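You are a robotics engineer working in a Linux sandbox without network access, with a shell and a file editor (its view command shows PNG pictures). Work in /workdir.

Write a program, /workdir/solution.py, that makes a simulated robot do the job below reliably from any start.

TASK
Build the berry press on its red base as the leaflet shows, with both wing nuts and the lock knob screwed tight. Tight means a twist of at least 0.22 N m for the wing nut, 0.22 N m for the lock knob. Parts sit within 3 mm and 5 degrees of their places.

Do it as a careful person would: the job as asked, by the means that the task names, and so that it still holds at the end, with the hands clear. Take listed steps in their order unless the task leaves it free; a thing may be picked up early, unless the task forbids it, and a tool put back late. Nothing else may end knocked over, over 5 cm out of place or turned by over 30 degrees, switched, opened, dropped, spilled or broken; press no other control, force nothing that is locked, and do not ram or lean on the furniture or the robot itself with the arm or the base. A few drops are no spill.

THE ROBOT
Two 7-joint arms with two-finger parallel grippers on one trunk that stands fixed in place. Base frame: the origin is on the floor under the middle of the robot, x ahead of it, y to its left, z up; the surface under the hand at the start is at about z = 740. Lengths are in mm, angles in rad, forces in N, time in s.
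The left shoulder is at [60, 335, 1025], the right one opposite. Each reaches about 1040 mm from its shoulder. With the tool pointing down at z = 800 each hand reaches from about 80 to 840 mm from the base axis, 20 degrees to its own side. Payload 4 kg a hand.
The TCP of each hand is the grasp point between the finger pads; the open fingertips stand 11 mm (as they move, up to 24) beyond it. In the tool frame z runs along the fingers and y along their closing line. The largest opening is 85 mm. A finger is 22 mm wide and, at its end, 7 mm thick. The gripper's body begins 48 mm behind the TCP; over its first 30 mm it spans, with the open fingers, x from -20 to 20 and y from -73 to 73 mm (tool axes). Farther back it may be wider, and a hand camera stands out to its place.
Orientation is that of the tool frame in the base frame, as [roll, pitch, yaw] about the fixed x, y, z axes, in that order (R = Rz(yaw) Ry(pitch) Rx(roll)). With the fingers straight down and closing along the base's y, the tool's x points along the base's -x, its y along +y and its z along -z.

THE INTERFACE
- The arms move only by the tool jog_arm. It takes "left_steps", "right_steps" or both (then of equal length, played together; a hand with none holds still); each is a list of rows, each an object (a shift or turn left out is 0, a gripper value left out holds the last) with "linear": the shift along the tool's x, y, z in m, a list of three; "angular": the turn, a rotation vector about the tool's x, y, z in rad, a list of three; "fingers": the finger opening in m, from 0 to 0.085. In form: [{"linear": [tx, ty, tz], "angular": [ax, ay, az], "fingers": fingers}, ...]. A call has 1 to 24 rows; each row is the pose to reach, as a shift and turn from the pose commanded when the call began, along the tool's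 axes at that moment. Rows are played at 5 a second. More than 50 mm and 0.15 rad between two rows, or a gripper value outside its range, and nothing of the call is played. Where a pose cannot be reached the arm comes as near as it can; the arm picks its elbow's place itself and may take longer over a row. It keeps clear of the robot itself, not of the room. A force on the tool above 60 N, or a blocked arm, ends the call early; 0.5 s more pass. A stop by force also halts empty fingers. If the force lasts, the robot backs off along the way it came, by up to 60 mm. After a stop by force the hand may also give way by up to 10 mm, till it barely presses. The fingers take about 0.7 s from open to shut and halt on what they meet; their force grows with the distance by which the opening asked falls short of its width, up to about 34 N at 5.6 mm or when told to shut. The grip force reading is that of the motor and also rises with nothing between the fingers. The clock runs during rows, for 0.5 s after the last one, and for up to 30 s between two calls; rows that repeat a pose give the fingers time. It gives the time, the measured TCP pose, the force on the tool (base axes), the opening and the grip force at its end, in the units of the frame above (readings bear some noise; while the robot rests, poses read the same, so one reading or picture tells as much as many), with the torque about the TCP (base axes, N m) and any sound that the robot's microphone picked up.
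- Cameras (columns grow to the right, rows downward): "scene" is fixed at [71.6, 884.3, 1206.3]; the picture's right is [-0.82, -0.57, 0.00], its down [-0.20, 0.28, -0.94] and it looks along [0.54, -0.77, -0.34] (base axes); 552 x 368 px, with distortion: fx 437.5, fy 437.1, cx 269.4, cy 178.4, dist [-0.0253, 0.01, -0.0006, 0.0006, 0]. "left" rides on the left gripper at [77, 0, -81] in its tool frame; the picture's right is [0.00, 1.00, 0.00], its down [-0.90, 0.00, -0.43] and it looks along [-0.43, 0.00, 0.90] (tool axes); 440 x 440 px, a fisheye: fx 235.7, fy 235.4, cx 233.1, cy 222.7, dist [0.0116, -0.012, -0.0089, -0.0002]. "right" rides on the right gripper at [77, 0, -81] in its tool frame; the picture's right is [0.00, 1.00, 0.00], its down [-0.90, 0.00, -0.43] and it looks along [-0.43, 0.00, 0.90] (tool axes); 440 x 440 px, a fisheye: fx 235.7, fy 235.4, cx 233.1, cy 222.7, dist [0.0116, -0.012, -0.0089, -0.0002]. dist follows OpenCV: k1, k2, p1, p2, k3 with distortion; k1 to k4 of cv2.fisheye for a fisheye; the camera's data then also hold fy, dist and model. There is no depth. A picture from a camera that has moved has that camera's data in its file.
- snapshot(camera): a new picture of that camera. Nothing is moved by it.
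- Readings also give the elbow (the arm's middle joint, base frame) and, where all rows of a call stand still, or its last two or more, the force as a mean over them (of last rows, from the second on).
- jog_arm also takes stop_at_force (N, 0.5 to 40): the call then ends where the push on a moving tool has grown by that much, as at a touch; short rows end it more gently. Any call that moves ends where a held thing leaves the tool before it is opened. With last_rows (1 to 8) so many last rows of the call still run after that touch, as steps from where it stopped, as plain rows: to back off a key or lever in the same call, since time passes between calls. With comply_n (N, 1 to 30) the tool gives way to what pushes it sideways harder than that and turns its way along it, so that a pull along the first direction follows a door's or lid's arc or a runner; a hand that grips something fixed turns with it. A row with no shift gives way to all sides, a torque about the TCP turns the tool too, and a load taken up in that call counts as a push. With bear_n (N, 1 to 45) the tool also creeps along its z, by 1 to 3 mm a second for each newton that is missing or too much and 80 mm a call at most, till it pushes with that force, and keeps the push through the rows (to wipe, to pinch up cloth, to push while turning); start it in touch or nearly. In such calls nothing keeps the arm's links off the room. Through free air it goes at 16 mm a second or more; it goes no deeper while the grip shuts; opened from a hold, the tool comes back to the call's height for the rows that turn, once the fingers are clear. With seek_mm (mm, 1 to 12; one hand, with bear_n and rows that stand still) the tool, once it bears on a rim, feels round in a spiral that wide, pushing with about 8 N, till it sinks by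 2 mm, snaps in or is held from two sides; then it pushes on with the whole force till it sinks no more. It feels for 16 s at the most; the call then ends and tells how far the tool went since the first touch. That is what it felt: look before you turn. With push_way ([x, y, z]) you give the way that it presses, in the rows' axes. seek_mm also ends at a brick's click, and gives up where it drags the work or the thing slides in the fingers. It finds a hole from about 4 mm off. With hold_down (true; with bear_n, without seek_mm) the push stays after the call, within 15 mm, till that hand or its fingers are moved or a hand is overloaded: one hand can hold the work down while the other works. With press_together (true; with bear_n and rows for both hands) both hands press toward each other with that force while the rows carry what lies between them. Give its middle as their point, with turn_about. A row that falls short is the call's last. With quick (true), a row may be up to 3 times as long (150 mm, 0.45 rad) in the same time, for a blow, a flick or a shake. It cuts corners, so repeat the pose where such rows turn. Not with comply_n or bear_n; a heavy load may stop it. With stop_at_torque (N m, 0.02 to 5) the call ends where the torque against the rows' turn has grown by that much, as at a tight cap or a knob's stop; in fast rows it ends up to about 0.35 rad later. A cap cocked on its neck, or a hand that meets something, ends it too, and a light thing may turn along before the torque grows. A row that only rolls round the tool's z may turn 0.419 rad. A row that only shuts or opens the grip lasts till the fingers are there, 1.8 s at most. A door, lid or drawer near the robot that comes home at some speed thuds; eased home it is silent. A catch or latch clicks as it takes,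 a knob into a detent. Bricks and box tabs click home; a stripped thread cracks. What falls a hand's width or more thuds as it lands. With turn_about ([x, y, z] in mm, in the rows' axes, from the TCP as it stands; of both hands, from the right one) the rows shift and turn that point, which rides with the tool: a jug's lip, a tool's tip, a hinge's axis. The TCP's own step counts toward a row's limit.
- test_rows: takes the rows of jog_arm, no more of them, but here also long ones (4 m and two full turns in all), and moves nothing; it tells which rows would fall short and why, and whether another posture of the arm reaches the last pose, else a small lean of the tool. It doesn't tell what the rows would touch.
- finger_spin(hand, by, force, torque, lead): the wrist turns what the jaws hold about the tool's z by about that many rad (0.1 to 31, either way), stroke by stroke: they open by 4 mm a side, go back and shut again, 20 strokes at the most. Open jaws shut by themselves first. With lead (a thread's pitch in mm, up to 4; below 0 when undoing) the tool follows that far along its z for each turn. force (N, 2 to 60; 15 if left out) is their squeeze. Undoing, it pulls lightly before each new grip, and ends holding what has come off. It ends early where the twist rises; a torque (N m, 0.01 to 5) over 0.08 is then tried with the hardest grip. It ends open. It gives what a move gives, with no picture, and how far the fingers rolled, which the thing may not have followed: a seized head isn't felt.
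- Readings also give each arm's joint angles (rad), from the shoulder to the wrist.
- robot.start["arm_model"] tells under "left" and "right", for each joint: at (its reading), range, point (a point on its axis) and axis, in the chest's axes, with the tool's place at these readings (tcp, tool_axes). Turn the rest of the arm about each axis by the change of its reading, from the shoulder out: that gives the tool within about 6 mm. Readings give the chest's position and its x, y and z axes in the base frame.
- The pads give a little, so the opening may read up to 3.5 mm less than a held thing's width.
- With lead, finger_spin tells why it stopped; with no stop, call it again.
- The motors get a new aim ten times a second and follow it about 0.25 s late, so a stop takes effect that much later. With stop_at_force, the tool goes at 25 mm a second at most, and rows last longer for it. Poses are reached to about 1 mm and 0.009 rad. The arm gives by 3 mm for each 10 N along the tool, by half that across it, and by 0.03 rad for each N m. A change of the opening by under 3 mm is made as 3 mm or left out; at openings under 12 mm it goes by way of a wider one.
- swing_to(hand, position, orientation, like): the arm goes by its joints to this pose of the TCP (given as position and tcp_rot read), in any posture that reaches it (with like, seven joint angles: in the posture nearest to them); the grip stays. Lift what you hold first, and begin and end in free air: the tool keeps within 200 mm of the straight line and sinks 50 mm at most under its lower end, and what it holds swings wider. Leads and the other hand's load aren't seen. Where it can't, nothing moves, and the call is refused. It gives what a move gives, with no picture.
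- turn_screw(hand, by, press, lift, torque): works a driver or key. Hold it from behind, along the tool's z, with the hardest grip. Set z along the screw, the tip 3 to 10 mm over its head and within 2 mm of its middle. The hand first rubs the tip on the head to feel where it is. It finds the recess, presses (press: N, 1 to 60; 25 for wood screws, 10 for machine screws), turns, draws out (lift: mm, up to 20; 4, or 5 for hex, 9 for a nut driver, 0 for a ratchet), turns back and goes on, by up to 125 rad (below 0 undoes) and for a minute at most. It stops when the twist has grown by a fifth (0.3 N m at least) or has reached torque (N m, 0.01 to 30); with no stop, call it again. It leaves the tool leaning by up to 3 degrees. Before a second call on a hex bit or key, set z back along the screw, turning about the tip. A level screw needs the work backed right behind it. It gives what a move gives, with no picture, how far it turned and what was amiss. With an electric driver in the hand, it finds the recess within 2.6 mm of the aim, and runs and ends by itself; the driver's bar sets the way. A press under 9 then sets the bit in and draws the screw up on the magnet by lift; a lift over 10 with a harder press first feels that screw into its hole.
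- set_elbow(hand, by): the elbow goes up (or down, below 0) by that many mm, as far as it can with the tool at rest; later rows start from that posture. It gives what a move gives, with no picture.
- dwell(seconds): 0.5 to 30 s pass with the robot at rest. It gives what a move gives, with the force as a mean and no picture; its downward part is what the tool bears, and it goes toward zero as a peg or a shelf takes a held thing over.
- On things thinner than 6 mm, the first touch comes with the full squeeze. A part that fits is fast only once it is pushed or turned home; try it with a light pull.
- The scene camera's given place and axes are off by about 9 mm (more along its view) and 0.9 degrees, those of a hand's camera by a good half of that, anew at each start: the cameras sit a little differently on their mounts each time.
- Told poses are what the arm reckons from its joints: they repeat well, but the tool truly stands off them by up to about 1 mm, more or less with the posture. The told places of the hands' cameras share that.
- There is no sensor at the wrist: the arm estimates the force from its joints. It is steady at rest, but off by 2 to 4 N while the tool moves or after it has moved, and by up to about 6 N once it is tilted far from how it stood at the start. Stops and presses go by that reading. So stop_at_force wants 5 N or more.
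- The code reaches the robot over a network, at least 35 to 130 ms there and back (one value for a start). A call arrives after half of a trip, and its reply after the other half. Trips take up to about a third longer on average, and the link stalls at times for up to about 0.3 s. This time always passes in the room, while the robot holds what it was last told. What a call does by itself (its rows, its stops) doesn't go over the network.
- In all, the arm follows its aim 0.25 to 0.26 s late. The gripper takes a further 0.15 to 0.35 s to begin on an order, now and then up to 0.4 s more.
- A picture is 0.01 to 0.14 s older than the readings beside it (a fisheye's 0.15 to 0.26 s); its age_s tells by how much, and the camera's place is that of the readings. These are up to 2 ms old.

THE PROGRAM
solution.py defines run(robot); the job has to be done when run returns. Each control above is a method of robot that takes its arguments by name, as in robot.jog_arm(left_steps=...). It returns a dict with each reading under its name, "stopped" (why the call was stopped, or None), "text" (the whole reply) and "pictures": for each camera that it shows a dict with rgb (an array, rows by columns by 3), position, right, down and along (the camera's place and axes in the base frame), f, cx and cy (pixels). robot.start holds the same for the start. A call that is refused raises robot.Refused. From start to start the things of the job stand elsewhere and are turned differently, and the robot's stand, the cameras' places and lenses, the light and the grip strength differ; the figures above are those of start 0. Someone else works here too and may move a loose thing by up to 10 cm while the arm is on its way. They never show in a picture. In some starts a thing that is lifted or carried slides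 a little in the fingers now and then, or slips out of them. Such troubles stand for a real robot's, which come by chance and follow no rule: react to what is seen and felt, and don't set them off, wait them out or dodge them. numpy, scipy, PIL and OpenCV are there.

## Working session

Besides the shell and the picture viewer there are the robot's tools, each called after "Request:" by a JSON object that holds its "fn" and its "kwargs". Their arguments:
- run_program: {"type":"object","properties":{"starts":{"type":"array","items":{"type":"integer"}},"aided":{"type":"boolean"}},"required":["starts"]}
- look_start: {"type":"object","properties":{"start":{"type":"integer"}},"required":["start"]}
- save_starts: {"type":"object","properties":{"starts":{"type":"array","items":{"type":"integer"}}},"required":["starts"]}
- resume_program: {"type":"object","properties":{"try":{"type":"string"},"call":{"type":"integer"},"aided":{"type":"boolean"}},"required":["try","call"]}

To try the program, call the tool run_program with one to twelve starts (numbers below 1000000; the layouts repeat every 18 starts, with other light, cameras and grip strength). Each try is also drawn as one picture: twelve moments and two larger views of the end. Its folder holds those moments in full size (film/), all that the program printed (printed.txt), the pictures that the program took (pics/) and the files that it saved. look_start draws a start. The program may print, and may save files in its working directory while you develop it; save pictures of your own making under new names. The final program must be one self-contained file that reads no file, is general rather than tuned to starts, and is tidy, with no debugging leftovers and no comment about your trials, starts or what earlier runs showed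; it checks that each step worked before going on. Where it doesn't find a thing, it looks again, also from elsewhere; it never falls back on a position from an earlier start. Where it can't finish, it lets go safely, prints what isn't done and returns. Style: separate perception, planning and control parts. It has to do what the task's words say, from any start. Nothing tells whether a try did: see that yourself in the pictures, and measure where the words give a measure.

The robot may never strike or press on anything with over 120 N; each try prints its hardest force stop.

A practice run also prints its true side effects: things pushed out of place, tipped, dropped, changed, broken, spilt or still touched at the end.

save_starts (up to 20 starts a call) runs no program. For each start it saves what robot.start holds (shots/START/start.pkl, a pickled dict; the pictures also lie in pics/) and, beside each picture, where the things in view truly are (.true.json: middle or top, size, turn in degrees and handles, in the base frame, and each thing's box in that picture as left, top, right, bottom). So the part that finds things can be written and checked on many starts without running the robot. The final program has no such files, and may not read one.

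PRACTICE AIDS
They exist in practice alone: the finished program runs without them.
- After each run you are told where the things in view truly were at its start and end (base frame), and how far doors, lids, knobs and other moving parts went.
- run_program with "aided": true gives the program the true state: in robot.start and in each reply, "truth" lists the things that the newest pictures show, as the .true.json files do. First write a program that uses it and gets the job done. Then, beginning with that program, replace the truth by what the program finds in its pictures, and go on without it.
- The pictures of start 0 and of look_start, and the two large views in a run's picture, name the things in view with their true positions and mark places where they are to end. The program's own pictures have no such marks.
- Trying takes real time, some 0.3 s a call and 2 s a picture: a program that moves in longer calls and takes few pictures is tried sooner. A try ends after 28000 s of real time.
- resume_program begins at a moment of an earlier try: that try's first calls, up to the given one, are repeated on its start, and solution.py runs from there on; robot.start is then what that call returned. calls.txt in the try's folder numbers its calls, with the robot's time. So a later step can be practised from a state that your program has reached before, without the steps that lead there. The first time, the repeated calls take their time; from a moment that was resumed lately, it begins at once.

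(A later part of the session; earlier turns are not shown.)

```bash
cd /workdir; md5sum solution.py dev/solution_v12.py; for n in 4085 4092 4096; do ls runs/036_start$n/pics/*.png | wc -l; done; tail -5 runs/036_start4085/calls.txt | cut -c1-300; cat dev/cs.py; python3 - <<'E'
import glob,cv2,numpy as np
ims=[]
for n in range(4085,4097):
    f=sorted(glob.glob(f'runs/036_start{n}/pics/*.png'),key=lambda p:int(p.split('/')[-1].split('_')[0]))[-1]
    im=cv2.imread(f)[:330,40:400].copy(); cv2.putText(im,str(n),(4,18),0,.6,(0,255,255),2); ims.append(im)
cv2.imwrite('view/last.png',np.vstack([np.hstack(ims[i:i+4]) for i in range(0,12,4)]))
E
```

```text
a2eae479eb274891994e068105544f37  solution.py
a2eae479eb274891994e068105544f37  dev/solution_v12.py
133
137
195
970 1729.4 s jog_arm
971 1730.7 s jog_arm
972 1731.8 s dwell
973 1731.9 s snapshot
974 1736.4 s jog_arm
# contact sheet of a clean run: python3 dev/cs.py RUN call0 call1 [size] [cols]
import sys,glob,json,cv2,numpy as np,os
run=sorted(glob.glob(f'/workdir/runs/*{sys.argv[1]}*'))[-1]
t0,t1=float(sys.argv[2]),float(sys.argv[3]); S=int(sys.argv[4]) if len(sys.argv)>4 else 260; C=int(sys.argv[5]) if len(sys.argv)>5 else 6
T={int(l.split()[0]):float(l.split()[1]) for l in open(run+'/calls.txt')}
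pics=sorted((int(os.path.basename(p).split('_')[0]),p) for p in glob.glob(run+'/pics/*.png'))
ims=[]
for n,p in pics:
    if t0<=n<=t1:
        im=cv2.resize(cv2.imread(p),(S,S),interpolation=cv2.INTER_AREA); j=json.load(open(p[:-3]+'json'))
        for k,s in enumerate([f'{os.path.basename(p)[:-8]} {T.get(n,0):.0f}s',str([round(v) for v in j['position']])]):
            cv2.putText(im,s,(2,12+13*k),0,.42,(0,0,0),3); cv2.putText(im,s,(2,12+13*k),0,.42,(0,255,255),1)
        ims.append(im)
print(run,len(ims))
ims+= [ims[0]*0]*(-len(ims)%C)
cv2.imwrite('/workdir/view/cs.png',np.vstack([np.hstack(ims[i:i+C]) for i in range(0,len(ims),C)]))
```

View /workdir/view/last.png

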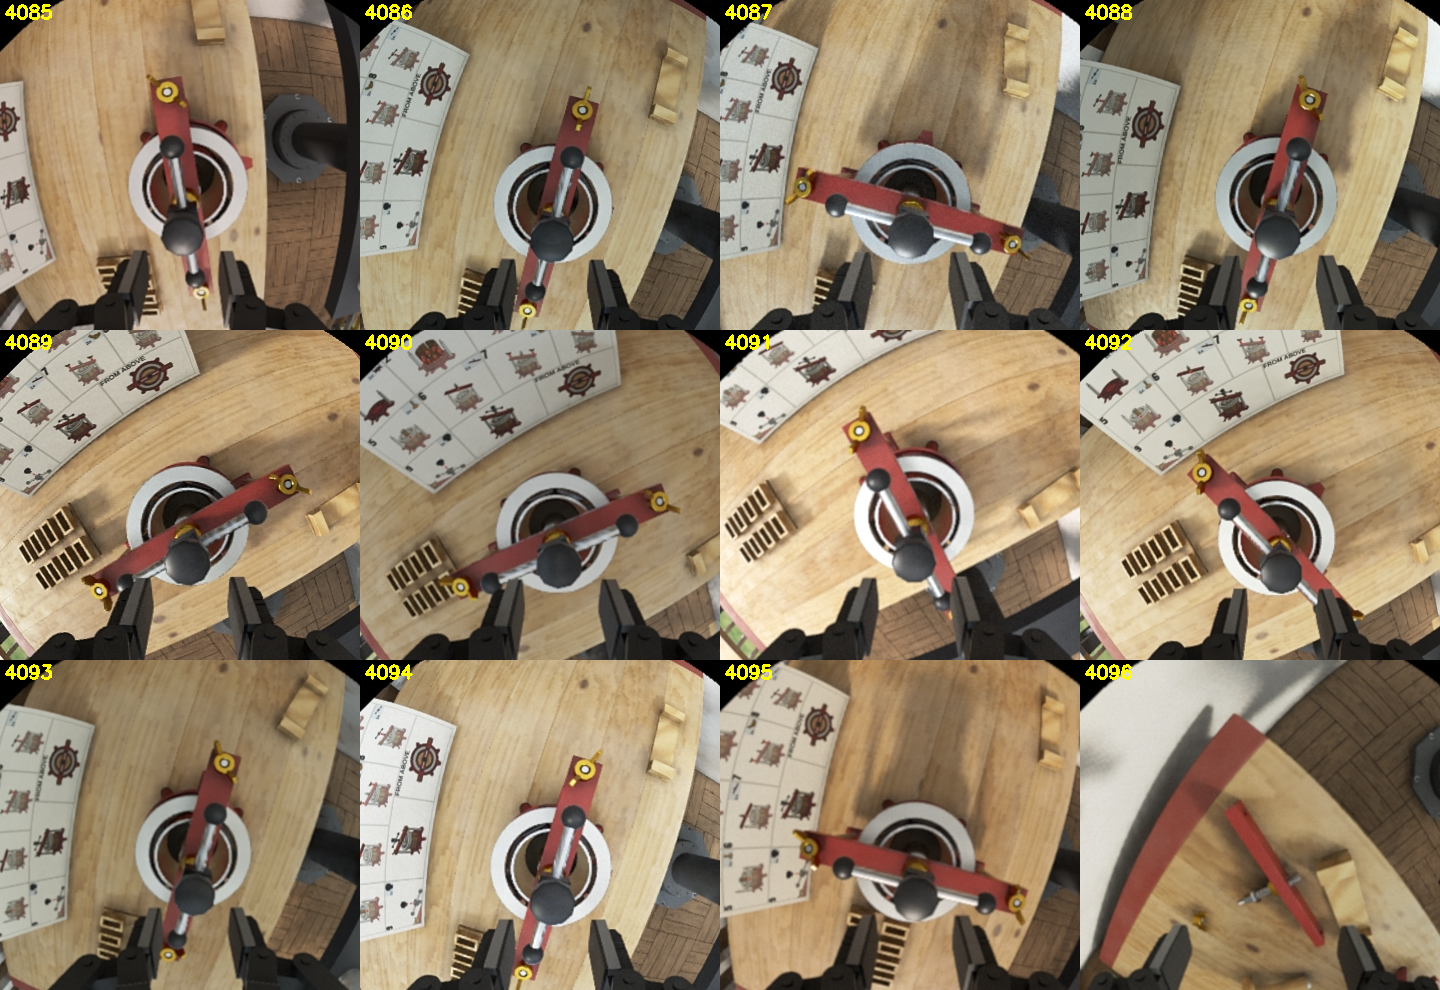

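View /workdir/runs/036_start4096/film.png

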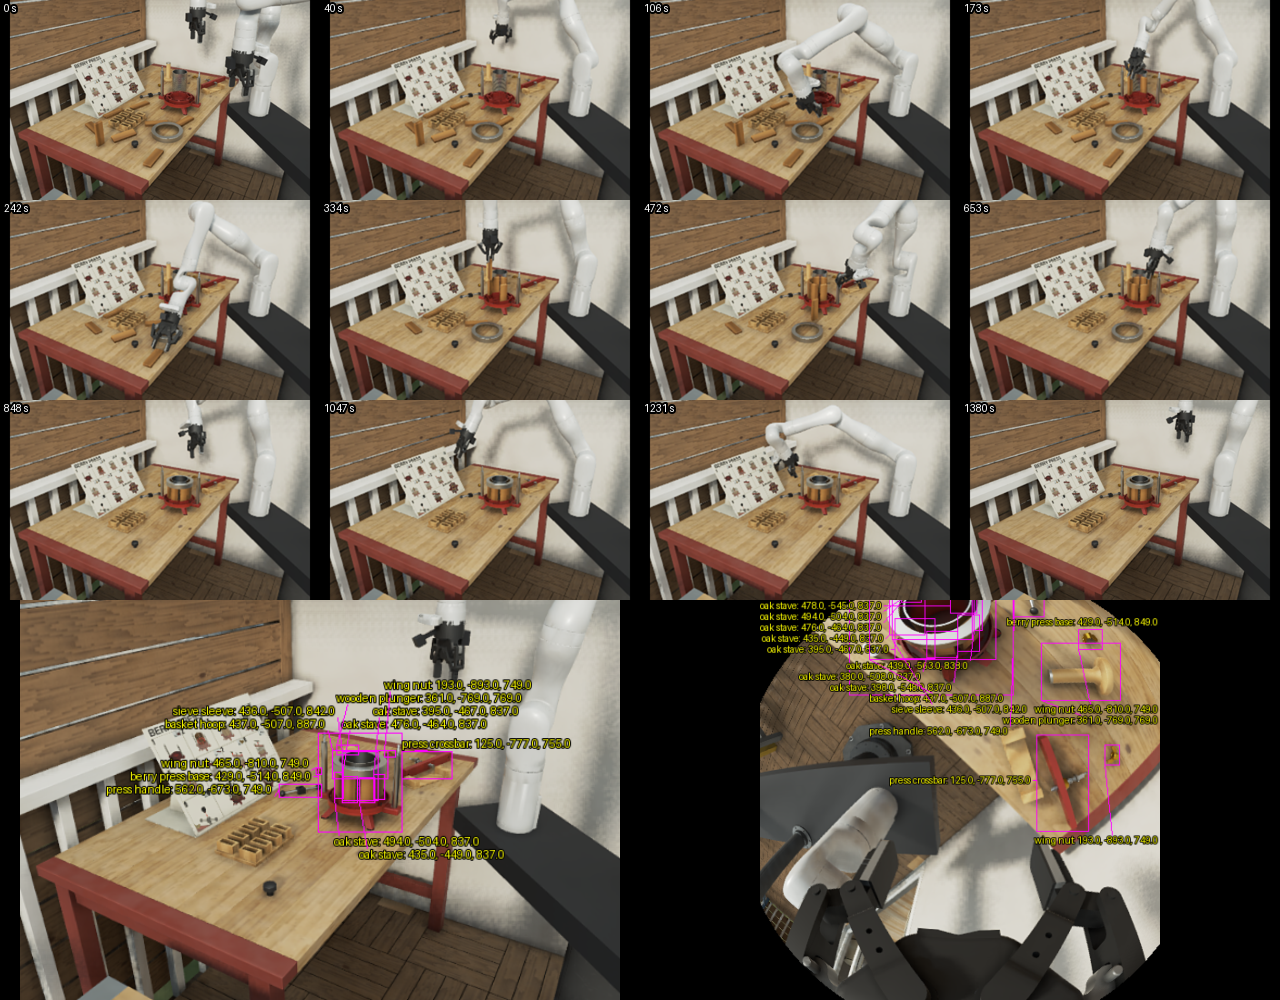

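```bash
cd /workdir && md5sum solution.py dev/solution_v12.py && ls runs/036_start4096/ runs/036_start4096/pics | head -150 && tail -60 runs/036_start4096/calls.txt
```

```text
a2eae479eb274891994e068105544f37  solution.py
a2eae479eb274891994e068105544f37  dev/solution_v12.py
runs/036_start4096/:
calls.txt
film
film.png
pics
printed.txt
solution.py

runs/036_start4096/pics:
000_left.json
000_left.png
000_right.json
000_right.png
000_scene.json
000_scene.png
008_right.json
008_right.png
011_right.json
011_right.png
015_right.json
015_right.png
018_right.json
018_right.png
022_right.json
022_right.png
025_right.json
025_right.png
029_right.json
029_right.png
032_right.json
032_right.png
036_right.json
036_right.png
043_left.json
043_left.png
046_left.json
046_left.png
050_left.json
050_left.png
054_left.json
054_left.png
057_left.json
057_left.png
064_right.json
064_right.png
074_right.json
074_right.png
078_right.json
078_right.png
082_right.json
082_right.png
087_right.json
087_right.png
093_right.json
093_right.png
097_right.json
097_right.png
107_right.json
107_right.png
111_right.json
111_right.png
114_right.json
114_right.png
120_right.json
120_right.png
125_right.json
125_right.png
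130_right.json
130_right.png
140_right.json
140_right.png
144_right.json
144_right.png
147_right.json
147_right.png
153_right.json
153_right.png
158_right.json
158_right.png
165_right.json
165_right.png
175_right.json
175_right.png
180_right.json
180_right.png
183_right.json
183_right.png
188_right.json
188_right.png
194_right.json
194_right.png
197_right.json
197_right.png
207_right.json
207_right.png
211_right.json
211_right.png
218_right.json
218_right.png
222_right.json
222_right.png
231_right.json
231_right.png
234_right.json
234_right.png
238_right.json
238_right.png
243_right.json
243_right.png
248_right.json
248_right.png
252_right.json
252_right.png
261_right.json
261_right.png
269_right.json
269_right.png
272_right.json
272_right.png
281_right.json
281_right.png
287_right.json
287_right.png
290_right.json
290_right.png
300_right.json
300_right.png
303_right.json
303_right.png
310_right.json
310_right.png
313_right.json
313_right.png
328_right.json
328_right.png
331_right.json
331_right.png
337_right.json
337_right.png
341_right.json
341_right.png
351_right.json
351_right.png
354_right.json
354_right.png
357_right.json
357_right.png
381_right.json
381_right.png
386_right.json
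741 1260.2 s dwell
742 1260.3 s snapshot
743 1263.2 s jog_arm
744 1264.3 s dwell
745 1264.4 s snapshot
746 1266.4 s jog_arm
747 1267.5 s dwell
748 1267.6 s snapshot
749 1270.3 s jog_arm
750 1271.4 s dwell
751 1271.5 s snapshot
752 1274.3 s jog_arm
753 1275.4 s dwell
754 1275.5 s snapshot
755 1277.8 s jog_arm
756 1278.9 s dwell
757 1279.0 s snapshot
758 1281.1 s jog_arm
759 1282.2 s dwell
760 1282.3 s snapshot
761 1284.3 s jog_arm
762 1285.4 s dwell
763 1285.5 s snapshot
764 1287.7 s jog_arm
765 1288.8 s dwell
766 1288.9 s snapshot
767 1290.9 s jog_arm
768 1292.0 s dwell
769 1292.1 s snapshot
770 1308.3 s jog_arm
771 1309.5 s dwell
772 1309.5 s snapshot
773 1312.7 s jog_arm
774 1313.8 s dwell
775 1313.9 s snapshot
776 1317.3 s jog_arm
777 1320.3 s jog_arm
778 1321.4 s dwell
779 1321.5 s snapshot
780 1331.0 s jog_arm
781 1332.2 s dwell
782 1332.2 s snapshot
783 1336.7 s jog_arm
784 1337.8 s dwell
785 1337.9 s snapshot
786 1343.6 s jog_arm
787 1344.7 s dwell
788 1344.8 s snapshot
789 1353.3 s jog_arm
790 1357.7 s jog_arm
791 1358.8 s dwell
792 1358.9 s snapshot
793 1361.6 s jog_arm
794 1362.7 s dwell
795 1362.8 s snapshot
796 1368.4 s jog_arm
797 1369.5 s dwell
798 1369.6 s snapshot
799 1376.9 s jog_arm
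800 1379.9 s jog_arm
```

```bash
cd /workdir && ls runs/036_start4096/pics | grep png | tr '\n' ' ' && cat dev/cs.py && cat dev/rp.py && cat runs/036_start4096/printed.txt
```

```text
000_left.png 000_right.png 000_scene.png 008_right.png 011_right.png 015_right.png 018_right.png 022_right.png 025_right.png 029_right.png 032_right.png 036_right.png 043_left.png 046_left.png 050_left.png 054_left.png 057_left.png 064_right.png 074_right.png 078_right.png 082_right.png 087_right.png 093_right.png 097_right.png 107_right.png 111_right.png 114_right.png 120_right.png 125_right.png 130_right.png 140_right.png 144_right.png 147_right.png 153_right.png 158_right.png 165_right.png 175_right.png 180_right.png 183_right.png 188_right.png 194_right.png 197_right.png 207_right.png 211_right.png 218_right.png 222_right.png 231_right.png 234_right.png 238_right.png 243_right.png 248_right.png 252_right.png 261_right.png 269_right.png 272_right.png 281_right.png 287_right.png 290_right.png 300_right.png 303_right.png 310_right.png 313_right.png 328_right.png 331_right.png 337_right.png 341_right.png 351_right.png 354_right.png 357_right.png 381_right.png 386_right.png 390_right.png 400_right.png 403_right.png 408_right.png 411_right.png 420_right.png 425_right.png 432_right.png 435_right.png 444_right.png 447_right.png 451_right.png 456_right.png 461_right.png 465_right.png 474_right.png 479_right.png 484_right.png 489_right.png 492_right.png 501_right.png 505_right.png 518_right.png 523_right.png 526_right.png 539_right.png 542_right.png 545_right.png 548_right.png 551_right.png 554_right.png 558_right.png 561_right.png 564_right.png 567_right.png 570_right.png 573_right.png 576_right.png 579_right.png 582_right.png 587_right.png 590_right.png 593_right.png 596_right.png 599_right.png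 602_right.png 609_right.png 612_right.png 615_right.png 618_right.png 621_right.png 624_right.png 627_right.png 630_right.png 633_right.png 636_right.png 640_right.png 643_right.png 646_right.png 650_right.png 653_right.png 656_right.png 660_right.png 664_right.png 667_right.png 670_right.png 674_right.png 677_right.png 680_right.png 683_right.png 686_right.png 690_right.png 693_right.png 696_right.png 699_right.png 702_right.png 705_right.png 708_right.png 711_right.png 716_right.png 719_right.png 722_right.png 725_right.png 728_right.png 731_right.png 734_right.png 737_right.png 740_right.png 743_right.png 746_right.png 750_right.png 753_right.png 757_right.png 760_right.png 763_right.png 766_right.png 769_right.png 772_right.png 775_right.png 778_right.png 781_right.png 784_right.png 788_right.png 791_right.png 794_right.png 798_right.png 801_right.png 804_right.png 807_right.png 810_right.png 813_right.png 816_right.png 819_right.png 822_right.png 825_right.png 829_right.png 832_right.png 836_right.png 839_right.png 842_right.png 845_right.png 849_right.png 852_right.png 855_right.png # contact sheet of a clean run: python3 dev/cs.py RUN call0 call1 [size] [cols]
import sys,glob,json,cv2,numpy as np,os
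run=sorted(glob.glob(f'/workdir/runs/*{sys.argv[1]}*'))[-1]
t0,t1=float(sys.argv[2]),float(sys.argv[3]); S=int(sys.argv[4]) if len(sys.argv)>4 else 260; C=int(sys.argv[5]) if len(sys.argv)>5 else 6
T={int(l.split()[0]):float(l.split()[1]) for l in open(run+'/calls.txt')}
pics=sorted((int(os.path.basename(p).split('_')[0]),p) for p in glob.glob(run+'/pics/*.png'))
ims=[]
for n,p in pics:
    if t0<=n<=t1:
        im=cv2.resize(cv2.imread(p),(S,S),interpolation=cv2.INTER_AREA); j=json.load(open(p[:-3]+'json'))
        for k,s in enumerate([f'{os.path.basename(p)[:-8]} {T.get(n,0):.0f}s',str([round(v) for v in j['position']])]):
            cv2.putText(im,s,(2,12+13*k),0,.42,(0,0,0),3); cv2.putText(im,s,(2,12+13*k),0,.42,(0,255,255),1)
        ims.append(im)
print(run,len(ims))
ims+= [ims[0]*0]*(-len(ims)%C)
cv2.imwrite('/workdir/view/cs.png',np.vstack([np.hstack(ims[i:i+C]) for i in range(0,len(ims),C)]))
"""offline replay of a clean run's pictures"""
from lk import *
import os,warnings; warnings.simplefilter('ignore'); cv2.setNumThreads(1)
class Run:
    def __init__(s,name):
        s.d=sorted(glob.glob(f'/workdir/runs/*{name}'))[-1]
        s.files=dict(sorted((int(f.split('/')[-1].split('_')[0]),f) for f in glob.glob(s.d+'/pics/*.json') if 'true' not in f and '/000_' not in f))
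        c=s.d+'/replay.pkl'
        if not os.path.exists(c):
            ns=[]
            for n in s.files:
                if s.pic(n)['position'][2]<1085 or len(ns)>=16: break
                ns.append(n)
            mounts={k:calibrate_mount([s.pic(n) for n in ns if s.side(n)==k]) if sum(s.side(n)==k for n in ns)>3 else CAMERA for k in SIDES}
            s.mounts=mounts; s.gain={k:np.ones(3) for k in SIDES}
            s.table=guess_table([dict(json.load(open(f)),rgb=cv2.imread(f[:-4]+'png')[...,::-1].copy()) for f in glob.glob(s.d+'/pics/000_*.json')])
            s.table.fit([s.view(n,85,True) for n in ns],[20,20,0.01,1e-4,1e-4,0.05],widths=(8,6,4,3,2,1))
            V=[s.view(n,85,True) for n in ns]
            gain={k:np.median([v.gain for v,n in zip(V,ns) if s.side(n)==k] or [np.ones(3)],axis=0) for k in SIDES}
            things=[find_leaflet(V,s.table)]
            things+=find_things(V,s.table.pose@pose([-70,0,0]),TABLE_HALF+[-45,25],3.0,dict(STOCK),s.table,things)
            for t in things: settle(t,[o for o in things if o is not t])
            pickle.dump((ns,mounts,gain,s.table.pose,[(t.kind.name,t.pose) for t in things]),open(c,'wb'))
        s.ns,s.mounts,s.gain,T,things=pickle.load(open(c,'rb')); s.table=Thing(TABLE,T); s.things=[Thing(KINDS[k],T) for k,T in things]
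    def the(s,kind): return next(t for t in s.things if t.kind is kind)
    def side(s,n): return 'left' if 'left' in s.files[n].split('/')[-1] else 'right'
    def pic(s,n):
        p=json.load(open(s.files[n])); p['rgb']=cv2.imread(s.files[n][:-4]+'png')[...,::-1].copy(); return p
    def tool(s,n): return told_pose(s.pic(n))@inverse(CAMERA)
    def view(s,n,width=85,balance=False):
        T=s.tool(n); v=View(s.pic(n),T@s.mounts[s.side(n)],[(round(width),T)]); v.gain=s.gain[s.side(n)]; v.n=n
        if balance: v.balance(s.table.pose)
        return v
def make_state(r,startno,call,loose,fitted,tight=(),parked=(True,False),name=None):
    things=list(loose)+list(fitted)
    st=dict(call=call,start={k:v for k,v in start(startno).items() if k!='truth'},table=r.table.pose,things=[(t.kind.name,t.pose,.7,1.,1.) for t in things],
        fitted=[things.index(t) for t in fitted],tight=[things.index(t) for t in tight],views=[[] for t in things],arms=[(r.mounts[k],r.gain[k],p,None,None) for k,p in zip(SIDES,parked)])
    f=f'{r.d}/state_{name or call}.pkl'; pickle.dump(st,open(f,'wb')); return f
def built(r,upto):
    base=r.the(BASE); out=[]
    for k in PARTS[:PARTS.index(upto)+1]:
        if k is NUT: out+=[Thing(k,T) for T in seats_of(k,base)[::8]]
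        else: out+=[Thing(k,T) for T in seats_of(k,base if SEATS[k].on is BASE else next(t for t in out if t.kind is CROSSBAR))]
    return out
Stopped: a plunger is nowhere to be seen. Not done: 1 x plunger, 1 x crossbar, 2 x wing nut, 1 x handle, 1 x lock knob
```

```bash
cd /workdir && cat src/f_job.py
```

```text
# ======================================================================================
# Control: taking parts up, putting them in, and screwing them tight
# ======================================================================================

NUT_TWIST, KNOB_TWIST = 0.35, 0.24
LEAST_TURNS, MOST_TURNS = 4.5, 10


class Stuck(Exception):
    """The job cannot go on."""


class Fitter:
    """The hands' skills. Each checks its outcome and raises Mishap where that is not as it should be."""

    def __init__(self, robot):
        self.crew = Crew(robot)
        self.room, self.arms = self.crew.room, self.crew.arms
        self.lookout = Lookout(self.crew)
        self.fitted = self.lookout.fixed
        self.tight, self.turns, self.lost = [], collections.Counter(), None

    def the(self, kind):
        return next((thing for thing in self.room.things if thing.kind is kind), None)

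    def free_seats(self, kind):
        """The free seats for a kind of part, and a cost that has the far ones filled first."""
        seats = seats_of(kind, self.the(SEATS[kind].on))
        taken = [thing.pose[:3, 3] for thing in self.fitted if thing.kind is kind]
        seats = np.array([seat for seat in seats if all(norm(seat[:2, 3] - at[:2]) > 20 for at in taken)])
        return seats, (norm(seats[:, :2, 3]).max() - norm(seats[:, :2, 3])) / 200

    def lose(self, thing):
        self.room.things = self.room.without(thing)
        self.lost = thing

    def confirm(self, arm, thing):
        """Fit a thing anew from where the hand is; tells how it has to be moved to match."""
        fresh = refit(thing, [arm.look()], self.room.without(thing))
        if fresh.score < 0.28 and fresh.support < 0.55:
            self.lose(thing)
            self.lookout.doubted.append(thing)
            raise Mishap(f'the {thing.kind.name} is not where it was')
        change = fresh.pose @ inverse(thing.pose)
        thing.pose, thing.views = fresh.pose, fresh.views
        return change

    def approach(self, way, closed):
        """Bring the fingers round or behind a thing, as it is seen from close by."""
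        arm, thing = way.arm, way.thing
        end = way.moves[-1] @ way.tool
        self.crew.travel(arm, backed(way.tool, STAND_OFF), way.posture, [way.tool, end, shifted(end, LIFT * Z)], way.opening)
        self.room.failures.append(way.tool)
        change = self.confirm(arm, thing)
        self.room.failures.pop()
        tool = change @ way.tool if closed else shifted(way.tool, carry(change, thing.middle) - thing.middle)
        gap = self.room.hand_gap(np.array([tool, tool]), [way.width, way.opening], [thing]).min()
        if gap < -0.5 or norm(turn_between(way.tool, tool)) > 0.45:
            raise Mishap(f'the {thing.kind.name} needs another grasp')
        arm.go(backed(tool, 45))
        arm.go(backed(tool, 6), stop_at_force=12) and arm.go(tool, 3, stop_at_force=12)
        self.lose(thing)
        if norm((arm.pose - tool)[:3, 3]) > 3:
            self.room.failures.append(way.tool)
            raise Mishap(f'something is in the way at the {thing.kind.name}')
        return tool

    def shove(self, way):
        """Push a thing along the table, and find it again."""
        arm, slide = way.arm, way.moves[-1][:3, 3]
        self.approach(way, False)
        self.room.shoved_from.append(way.thing.middle)
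        arm.go(shifted(arm.pose, slide), 10, stop_at_force=14)
        arm.go(shifted(arm.pose, 6 * Z - 6 * unit(slide)), 8)
        self.room.failures.append(way.tool)
        self.lost = Thing(way.thing.kind, way.end)
        self.recover()

    def fetch(self, pick):
        """Take a thing up and see how it lies in the hand; tells whether that could be made out."""
        arm, thing = pick.arm, pick.thing
        level = laid_level(thing)[1] < 0.5
        tool, sink = self.approach(pick, True), Z * 0
        if thing.kind is NUT and pick.width > 40 and carry(thing.pose, WING_TIPS)[:, 2].min() < TABLE_Z + 6:
            sink = Z * (TABLE_Z - 0.7 - carry(tool, lattice([-11, 11], [0], [fingertip(pick.width)]))[:, 2].min())
            arm.go(shifted(tool, sink))
        arm.grip(0)
        if abs(arm.width - pick.width) > 3.5:
            self.room.failures.append(pick.tool)
            arm.grip(pick.opening)
            raise Mishap(f'the grasp of the {thing.kind.name} failed')
        arm.load = Load(thing.kind, inverse(shifted(pick.tool, sink)) @ pick.body, pick.width, pick.opening, pick.tool)
        free = pick.moves[-1] @ arm.pose
        path = stepped([arm.pose, *pick.moves @ arm.pose, shifted(free, 12 * Z)], 5, TURN / 2)
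        if not (arm.play(path, stop_at_force=25) and arm.go(shifted(free, LIFT * Z), 25)):
            arm.rest(1)
            if arm.holds:
                self.room.failures.append(pick.tool)
                arm.grip(pick.opening)
                arm.load = None
            raise Mishap(f'the {thing.kind.name} did not come up')
        agreed = self.check_load(arm, arm.look(), 1.2 if level else 2.5)
        self.lost = None
        return agreed

    def check_load(self, arm, view, doubt=0.4):
        """Measure how the held thing lies in the hand; tells whether the picture agrees with that."""
        load = arm.load
        if not arm.holds:
            raise Mishap(f'the {load.kind.name} has slipped out')
        pinch = carry(arm.pose, pivot(load.kind, inverse(load.held), load.width))
        thing = fit_in_hand(load.kind, arm.carried.pose, arm.pose, pinch, view, self.room.things, doubt)
        agreed = thing.support > (0.39 if load.kind is KNOB else 0.3)
        if agreed:
            load.held = inverse(arm.pose) @ thing.pose
        return agreed or thing.shown < 0.15

    def release(self, arm):
        """Let go, and draw the hand back; gives the thing as it was left."""
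        thing, opening = arm.carried, arm.load.opening
        arm.load = None
        arm.grip(opening)
        self.room.things.append(thing)
        arm.go(backed(arm.pose, 24), 8, stop_at_force=15)
        arm.go(backed(arm.pose, STAND_OFF - 24))
        return thing

    def set_down(self, arm):
        """Put the held thing on a free spot of the table. The grasp has not got it to a seat, so another is preferred next."""
        load = arm.load
        places, costs, rise = self.room.spots(load.kind, self.the(BASE).middle, (0, 2, 5, 15))
        ways = self.room.ways(load.kind, places, costs, load.grasp, rise, [arm])
        if not ways:
            raise Mishap(f'there is no place for the {load.kind.name}')
        way = ways[0]
        self.crew.travel(arm, shifted(way.tool, 25 * Z), way.posture, [way.tool, backed(way.tool, STAND_OFF)])
        self.check_load(arm, arm.look())
        tool = way.body @ inverse(load.held)
        arm.go(shifted(tool, 8 * Z), 15, stop_at_force=9) and arm.go(shifted(tool, -0.3 * Z), 1.5, stop_at_force=6)
        thing = self.release(arm)
        thing.pose = laid_level(Thing(thing.kind, way.body))[0]
        self.room.failures.append(load.taken_at)
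        self.confirm(arm, thing)
        return thing

    def measure_press(self, arm, views, kind):
        """Fit anew the part of the press that this kind of part goes on; gives its pose as this arm now has it."""
        carrier = self.the(SEATS[kind].on)
        joined = {NUT: [CROSSBAR], HANDLE: [NUT], KNOB: [NUT, HANDLE]}.get(kind, [])
        parts = [carrier] + [thing for thing in self.fitted if thing.kind in joined]
        fresh = fit_standing(parts, views, self.room.without(*parts) + ([arm.carried] if arm.load else []))
        if fresh.support < 0.35 and arm.load and not self.fitted:
            self.set_down(arm)
            self.lose(carrier)
            raise Mishap('the base is not where it was')
        if fresh.support < 0.3 or fresh.shown < 0.05:
            return carrier.pose
        level = aimed(np.r_[fresh.pose[:2, 3], carrier.pose[2, 3]], Z, fresh.pose[:3, 0])
        change = level @ inverse(carrier.pose)
        for thing in [self.the(BASE), *self.fitted]:
            thing.pose = change @ thing.pose
        return fresh.pose

    def look_past(self, arm, view):
        """A view of the base past a long load. Where that hides the posts, the hand steps aside for it."""
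        base, load = self.the(BASE), arm.carried
        asides = np.outer([0, 30, -30, 45, -45], load.pose[:3, 1])
        shown = [base.lines_in(view.moved(by), [*self.room.without(base), Thing(load.kind, shifted(load.pose, by))])[2] for by in asides]
        tools = np.array([shifted(arm.pose, by) for by in asides])
        free = (self.room.hand_gap(tools, round(arm.width)) > 5) & (arm.chain.stretch(tools) < LONGEST_REACH)
        best = np.argmax(np.minimum(shown, 0.2) * free)
        if best == 0:
            return view
        arm.go(tools[best], 15, stop_at_force=15)
        return arm.look()

    def deliver(self, arm):
        """Bring the held part to a seat and put it in; tells whether there was a way to."""
        load, kind = arm.load, arm.load.kind
        seat, carrier = SEATS[kind], self.the(SEATS[kind].on)
        places, costs, rise = seat.places(*self.free_seats(kind))
        ways = self.room.ways(kind, places, costs, load.grasp, rise, [arm])
        if not ways or ways.cost[0] > 1.5 * HOPELESS:
            return False
        way = ways[0]
        release = (carry(way.body, kind.middle) - carry(carrier.pose, kind.middle))[2] - seat.height
        home = inverse(carrier.pose) @ shifted(way.body, -Z * release)
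        hover = shifted(way.tool, Z * (seat.clear - release))
        self.crew.travel(arm, hover, way.posture, [way.tool, backed(way.tool, STAND_OFF)])
        if not any(self.insert(arm, home, release, radius) for radius in (4, 6, 8)):
            self.room.failures.append(way.tool)
            raise Mishap(f'the {kind.name} does not go in')
        thing = self.release(arm)
        self.check_seated(arm, thing, home)
        self.fitted.append(thing)
        return True

    def insert(self, arm, home, release, radius):
        """One try at lowering the load into its seat, feeling round where it sticks; it is lifted out again if that fails.
        Tells whether the hand is done with it: it is down, or it has slipped out and may have dropped in."""
        load, seat = arm.load, SEATS[arm.load.kind]
        goal = self.the(seat.on).pose @ home

        def tool_at(height):
            tool = shifted(goal, Z * height) @ inverse(load.held)
            if norm(turn_between(arm.pose, tool)) > 0.4:
                raise Mishap(f'the {load.kind.name} has swung in the hand')
            return tool

        def height():
            return (arm.carried.pose - goal)[2, 3]

        if seat.clear > seat.entry + HOVER:  # a stave shows best before it sinks between the others
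            self.check_load(arm, arm.look())
            arm.go(tool_at(seat.entry + HOVER), stop_at_force=9)
        view = arm.look()
        if not arm.holds:
            return True
        self.check_load(arm, view)
        past = self.look_past(arm, view) if load.kind is CROSSBAR else view
        goal = self.measure_press(arm, [past], load.kind) @ home
        if past is not view:
            arm.go(tool_at(seat.clear), 15, stop_at_force=15)
        arm.go(tool_at(seat.entry + 7), 8, stop_at_force=20)
        if arm.go(tool_at(max(seat.entry - 6, release)), 2, stop_at_force=10) and height() > release + 1:
            arm.go(tool_at(release), 4, stop_at_force=10)
        for _ in range(2):  # the handle sinks twice: over the stud, then over the square
            stuck_at = height()
            if stuck_at > release + 1.5 and arm.holds:
                arm.dab(stuck_at - release, seat.dabs) if seat.dabs else arm.seek(radius)
            if height() > stuck_at - 4:
                break
        view = arm.look()
        if not arm.holds:
            return True
        agreed = self.check_load(arm, view)
        foot = carry(arm.carried.pose, load.kind.corners)
        foot = foot[foot[:, 2] < foot[:, 2].min() + 3.5].mean(0)
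        if agreed and height() < release + 2 and (load.kind is not STAVE or norm((foot - goal[:3, 3])[:2]) < 6):
            return True
        arm.go(shifted(arm.pose, Z * (seat.clear - height())), 10)
        return False

    def check_seated(self, arm, thing, home):
        """See that a part sits at its place on the press, from more sides if the first look leaves a doubt."""
        carrier, views, others = self.the(SEATS[thing.kind].on), [arm.look()], self.room.without(thing)
        for last in (False, True):
            thing.pose = seat = carrier.pose @ home
            if last:
                views += self.lookout.around(thing.middle, 230, 2, [thing])
                seat = self.measure_press(arm, views, thing.kind) @ home
            fresh = fit_on_seat(thing.kind, seat, views, others)
            if fresh.support > 0.42 and (fresh.shown > 0.5 or last) and misfit(thing.kind, fresh.pose, seat) < 1:
                thing.pose = carrier.pose @ home
                return
        if fresh.support > 0.42:
            thing.pose, thing.views = fresh.pose, views
        else:
            self.lose(thing)
        raise Mishap(f'the {thing.kind.name} is not seated')

    def find_on_thread(self, arm, thing, seat, doubt):
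        """See how far a nut or knob is down from its seat on the press. In doubt, it is lost if it does not show there."""
        views, others = [arm.look()], self.room.without(thing)
        for more in (2 * doubt, 0):
            top = self.measure_press(arm, views, thing.kind) @ seat
            fresh = fit_on_thread(thing.kind, top, TWISTS[thing.kind].sink, views, others)
            if fresh.score > 0.45 and norm((fresh.pose - top)[:2, 3]) < 6:
                thing.pose = aimed(np.r_[top[:2, 3], fresh.pose[2, 3]], Z, fresh.pose[:3, 0])
                return (top - thing.pose)[2, 3]
            views += self.lookout.around(thing.middle, 200, more, [thing])
        if doubt:
            self.fitted.remove(thing)
            self.lose(thing)
            raise Mishap(f'the {thing.kind.name} is not on its stud')
        return 0

    def screw(self, thing):
        """Screw a nut or knob down its stud till it is tight, and see that it is down."""
        kind, twist, seat = thing.kind, TWISTS[thing.kind], SEATS[thing.kind]
        carrier = self.the(seat.on)
        top = inverse(carrier.pose) @ min(seats_of(kind, carrier), key=lambda T: norm((T - thing.pose)[:3, 3]))
        centre = top[:3, 3] + Z * (twist.centre - twist.sink)
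        way = self.room.best_twist(thing, carry(carrier.pose, centre), twist)
        if way is None:
            self.room.failures.clear()
            raise Mishap(f'the {kind.name} is out of reach')
        arm, place = way.arm, inverse(carrier.pose) @ way.tool
        onward = twist.rehearsal(way.tool, carry(carrier.pose, centre))[:-1]
        self.crew.travel(arm, backed(way.tool, 45), way.posture, onward, twist.opening)
        views = [arm.look()]
        there = self.measure_press(arm, views, kind)
        if twist.fork:
            wings = fit_on_thread(kind, there @ top, twist.sink, views, self.room.without(thing)).pose[:3, 0]
            strokes = self.fork_strokes(arm, there @ place, wings, twist)
        else:
            strokes = self.grip_strokes(arm, there @ place, carry(there, centre), twist)
        tight = False
        for turns, tight in strokes:
            self.turns[thing] += turns
            if tight:
                break
        arm.go(backed(arm.pose, 45 + (arm.pose - there @ place)[:3, 3] @ arm.pose[:3, 2]), 15)
        doubt = not tight or self.turns[thing] < LEAST_TURNS
        down = self.find_on_thread(arm, thing, top, doubt)
        if not tight or doubt and down < twist.sink / 2:
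            self.room.failures.append(way.tool)
            raise Mishap(f'the {kind.name} is not screwed home')
        self.tight.append(thing)

    def fork_strokes(self, arm, tool, wings, twist):
        """Run a wing nut down with the open fingers as a fork; yields each stroke's turns, and whether the nut is tight."""
        window, play, misses = twist.window, 0.72, 0

        def angle():
            return turn_between(tool, arm.pose) @ tool[:3, 2]

        wings = np.arctan2(wings @ tool[:3, 1], wings @ tool[:3, 0])
        for _ in range(2 * MOST_TURNS):
            start = (wings + window + 0.05) % np.pi - window - 0.05
            down = tool @ pose(turn=Z * start)
            arm.roll(start - angle())
            arm.go(backed(down, 36), fingers=twist.opening)
            if not arm.go(down, 10, stop_at_force=12):
                return
            for _ in range(4):
                if angle() > window - 0.04 or arm.roll(window - angle(), 0.17, stop_at_torque=0.36):
                    break
                clear = tool @ pose(turn=Z * (angle() - 0.45))
                arm.go(clear, fingers=twist.opening) or arm.go(clear)
                if self.wrench(arm, twist.opening):
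                    yield (angle() - start) / (2 * np.pi), True
                misses += 1
                if misses == 3:
                    return
                arm.go(tool @ pose(turn=Z * angle()), fingers=twist.opening)
            wings = angle() - play
            arm.go(tool @ pose(turn=Z * (angle() - 0.3)))
            arm.go(backed(arm.pose, 36))
            yield max(wings - start, 0) / (2 * np.pi), False

    @staticmethod
    def wrench(arm, opening):
        """Turn against a wing nut's wings in small steps; tells whether it is tight. Its twist is the torque that goes
        when the fingers open. An upright hand pinches the hub for this; a leaning one would slip off it."""
        arm.grip(0 if arm.pose[2, 2] < -0.975 else opening)
        moments, width = [arm.moment[2]], arm.width
        for _ in range(12):
            arm.jog([pose(turn=Z * 0.07)] * 2)
            moments.append(arm.moment[2])
            if moments[-1] - np.median(moments[:3]) > 1.7 * NUT_TWIST or abs(arm.width - width) > 3:
                break
        arm.grip(opening + 9)
        return max(moments[-2:]) - arm.moment[2] > NUT_TWIST

    @staticmethod
    def grip_strokes(arm, tool, centre, twist):
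        """Turn the knob down till the pads slip on it; yields each stroke's turns, and whether the knob is tight.
        Its twist is the torque that goes when the fingers open."""
        stroke = [twist.turned(tool, centre, angle) for angle in np.linspace(-twist.window, twist.window, 16)]
        felt, at = [], arm.go(tool, 10, stop_at_force=12) and arm.play(stroke[7::-1])
        for _ in np.arange(0, MOST_TURNS, twist.window / np.pi) if at else ():
            arm.grip(0)
            gripped = abs(arm.width - grasps_of(KNOB).widths[0]) < 3.5 and arm.jog(inverse(stroke[0]) @ stroke[1:], stop_at_torque=1.2)
            loaded = arm.moment[2]
            arm.grip(twist.opening)
            felt = felt[-2:] + [loaded - arm.moment[2]]
            yield gripped * twist.window / np.pi, len(felt) == 3 and min(felt) > 0.6 * KNOB_TWIST and np.mean(felt) > KNOB_TWIST
            if not (gripped and arm.jog(inverse(stroke[-1]) @ stroke[-2::-1])):
                return
            if norm((arm.pose - stroke[0])[:3, 3]) > 1.5:
                arm.go(stroke[0])

    def recover(self):
        """Bring the hands into free air after a mishap, and look for what was lost."""
        for arm in self.arms:
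            if arm.load:
                arm.rest(1)
            if arm.load and not arm.holds:
                self.lost, arm.load = arm.carried, None
            if self.lost and not arm.parked and not arm.load:
                if arm.pose[2, 3] < TABLE_Z + 150 or arm.width > 5 and norm(arm.pose[:3, 3] - self.lost.middle) < 80:
                    arm.go(backed(arm.pose, 20), 8, stop_at_force=20) and arm.go(backed(arm.pose, 45))
        if self.lost and not any(arm.load for arm in self.arms):
            thing, self.lost = self.lost, None
            self.lookout.search_for(thing)


# ======================================================================================
# The job
# ======================================================================================

MOVES_PER_PART, SEARCH_ROUNDS = 24, 6


class Job(Fitter):
    """Builds the press part by part, in the leaflet's order."""

    def __init__(self, robot):
        super().__init__(robot)
        self.handy = []

    def wanting(self, kind):
        """How many parts of a kind are not yet in place, or not yet tight."""
        return STOCK[kind] - sum(thing.kind is kind for thing in (self.tight if kind in TWISTS else self.fitted))

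    def loose(self, *kinds):
        """The loose parts of some kinds, the most urgent first."""
        return sorted((thing for thing in self.room.without(*self.fitted) if thing.kind in kinds), key=self.urgency, reverse=True)

    def urgency(self, thing):
        """Parts near the base and parts on top of others are best taken first."""
        top = carry(thing.pose, thing.kind.corners)[:, 2].max() - TABLE_Z
        return 4 * ramp(norm((thing.middle - self.the(BASE).pose[:3, 3])[:2]), 230, 140) + ramp(top, 14, 60)

    def choose(self, kind):
        """The best pick of a part of this kind: straight to a seat if that can be done, else to a free spot."""
        targets = [SEATS[kind].places(*self.free_seats(kind))]
        targets += [self.room.spots(kind, self.the(BASE).middle, drops) for drops in ((0,), (0, 5))]
        best = None
        for thing in self.loose(kind):
            bonus, upright = self.urgency(thing), max((thing.pose @ twin)[2, 2] for twin in kind.twins) > 0.95
            for (places, costs, rise), good_enough in zip(targets, (3, 4.5, 11)):
                pick = (best is None or best.cost + bonus > good_enough) and self.room.best_pick(thing, places, costs, rise)
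                if pick:
                    pick.direct = places is targets[0][0]
                    pick.cost += (0 if pick.direct else 1.5 + 4 * upright - min(costs)) - bonus
                    best = pick if best is None or pick.cost < best.cost else best
        return best

    def clear_ground(self):
        """Move a part that the growing press would hem in; tells whether there was one to move."""
        hemmed = []
        for thing in self.loose(*PARTS):
            if thing not in self.handy:
                (hemmed if self.room.hemmed_in(thing, self.the(BASE)) else self.handy).append(thing)
        for thing in hemmed:
            pick = self.room.best_pick(thing, *self.room.spots(thing.kind, self.the(BASE).middle))
            if pick:
                self.fetch(pick)
                self.handy.append(self.set_down(pick.arm))
                return True
        return self.dislodge(hemmed)

    def dislodge(self, things):
        """Pull one of the things out from under others, or else push one to a better place; tells whether that could be done."""
        pull = next(filter(None, map(self.room.best_pull, things)), None)
        shove = None if pull else next(filter(None, map(self.room.best_shove, things)), None)
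        if pull:
            self.fetch(pull)
            self.handy.append(self.set_down(pull.arm))
        elif shove:
            self.shove(shove)
        return bool(pull or shove)

    def search(self, kind):
        if self.lookout.rounds == SEARCH_ROUNDS:
            raise Stuck(f'a {kind.name} is nowhere to be seen')
        self.lookout.search_everywhere(kind)

    def take(self, kind):
        """Take up a part of this kind; where none can be taken, dislodge one, or look for them anew."""
        pick = self.choose(kind)
        if pick and pick.cost < 2 * HOPELESS:
            if not (self.fetch(pick) and pick.direct):
                self.set_down(pick.arm)
        elif not self.dislodge(self.loose(kind)):
            self.room.failures.clear()
            if kind in self.lookout.missing:
                self.search(kind)
            for thing in self.loose(kind)[:1]:
                self.lookout.search_near(thing.middle)

    def advance(self, kind, clearing):
        """Make one move toward having a part of this kind in place."""
        arm = next((arm for arm in self.arms if arm.load), None)
        slack = [thing for thing in self.fitted if thing.kind in TWISTS and thing not in self.tight]
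        if self.the(BASE) is None:
            self.search(BASE)
        elif arm:
            if arm.load.kind is not kind or not self.deliver(arm):
                self.set_down(arm)
        elif slack:
            self.screw(slack[0])
        elif not (clearing and self.clear_ground()):
            self.take(kind)

    def fit(self, kind):
        """Put one more part of a kind in its place."""
        wanting = self.wanting(kind)
        for move in range(MOVES_PER_PART):
            try:
                self.advance(kind, clearing=len(self.fitted) < 2 and move < 8)
            except Mishap:
                self.recover()
            if self.wanting(kind) < wanting:
                return
        raise Stuck(f'a {kind.name} could not be fitted')

    def build(self):
        self.lookout.first_survey()
        for kind in PARTS:
            while self.wanting(kind):
                self.fit(kind)

    def withdraw(self):
        """Put down what is still held, and bring the hands clear."""
        for arm in self.arms:
            for _ in range(4):
                try:
                    if arm.load:
                        self.set_down(arm)
                    self.crew.park(arm)
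                except Mishap:
                    self.recover()


def run(robot):
    cv2.setNumThreads(1)
    job = Job(robot)
    try:
        job.build()
    except Exception as reason:
        print(f'Stopped: {reason}. Not done:', ', '.join(f'{job.wanting(kind)} x {kind.name}' for kind in PARTS if job.wanting(kind)))
    job.withdraw()
```

```bash
cd /workdir && python3 dev/cs.py 036_start4096 500 612 230 7 && sed -n 500,612p runs/036_start4096/calls.txt | awk '{printf "%s:%s(%s) ", $1,$4,$2}'
```

```text
/workdir/runs/036_start4096 28
500:dwell(794.6) 501:snapshot(794.7) 502:jog_arm(796.8) 503:dwell(797.9) 504:snapshot(798.0) 505:jog_arm(799.9) 506:dwell(801.0) 507:snapshot(801.1) 508:jog_arm(802.9) 509:dwell(804.0) 510:snapshot(804.1) 511:jog_arm(806.1) 512:dwell(807.2) 513:snapshot(807.4) 514:jog_arm(809.9) 515:dwell(811.0) 516:snapshot(811.1) 517:jog_arm(813.0) 518:dwell(814.1) 519:snapshot(814.2) 520:jog_arm(817.0) 521:dwell(818.1) 522:snapshot(818.2) 523:jog_arm(820.3) 524:dwell(821.4) 525:snapshot(821.5) 526:jog_arm(824.1) 527:dwell(825.2) 528:snapshot(825.3) 529:jog_arm(838.1) 530:dwell(839.2) 531:snapshot(839.3) 532:jog_arm(843.5) 533:dwell(844.5) 534:snapshot(844.7) 535:jog_arm(848.2) 536:jog_arm(851.8) 537:dwell(852.9) 538:snapshot(853.0) 539:jog_arm(862.8) 540:dwell(863.9) 541:snapshot(864.0) 542:jog_arm(866.1) 543:dwell(867.2) 544:snapshot(867.3) 545:jog_arm(871.2) 546:dwell(872.3) 547:snapshot(872.4) 548:jog_arm(881.8) 549:dwell(882.9) 550:snapshot(883.0) 551:jog_arm(885.1) 552:dwell(886.2) 553:snapshot(886.3) 554:swing_to(889.3) 555:swing_to(891.8) 556:swing_to(894.2) 557:swing_to(895.0) 558:dwell(896.1) 559:snapshot(896.2) 560:jog_arm(906.0) 561:dwell(907.1) 562:snapshot(907.2) 563:jog_arm(910.1) 564:dwell(911.2) 565:snapshot(911.3) 566:jog_arm(913.9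) 567:dwell(915.0) 568:snapshot(915.1) 569:jog_arm(917.8) 570:dwell(918.9) 571:snapshot(919.0) 572:jog_arm(921.2) 573:dwell(922.3) 574:snapshot(922.4) 575:jog_arm(925.0) 576:dwell(926.1) 577:snapshot(926.2) 578:jog_arm(929.0) 579:dwell(930.1) 580:snapshot(930.2) 581:jog_arm(932.8) 582:dwell(933.9) 583:snapshot(934.0) 584:jog_arm(936.8) 585:dwell(937.9) 586:snapshot(938.0) 587:jog_arm(940.8) 588:dwell(941.9) 589:snapshot(942.0) 590:jog_arm(957.7) 591:dwell(958.8) 592:snapshot(958.9) 593:jog_arm(962.1) 594:dwell(963.2) 595:snapshot(963.3) 596:jog_arm(967.3) 597:jog_arm(971.8) 598:dwell(973.0) 599:snapshot(973.0) 600:jog_arm(981.2) 601:dwell(982.3) 602:snapshot(982.4) 603:jog_arm(987.2) 604:dwell(988.3) 605:snapshot(988.4) 606:jog_arm(993.7) 607:dwell(994.8) 608:snapshot(994.9) 609:jog_arm(1002.9) 610:jog_arm(1006.4) 611:dwell(1007.5) 612:snapshot(1007.6) 
```

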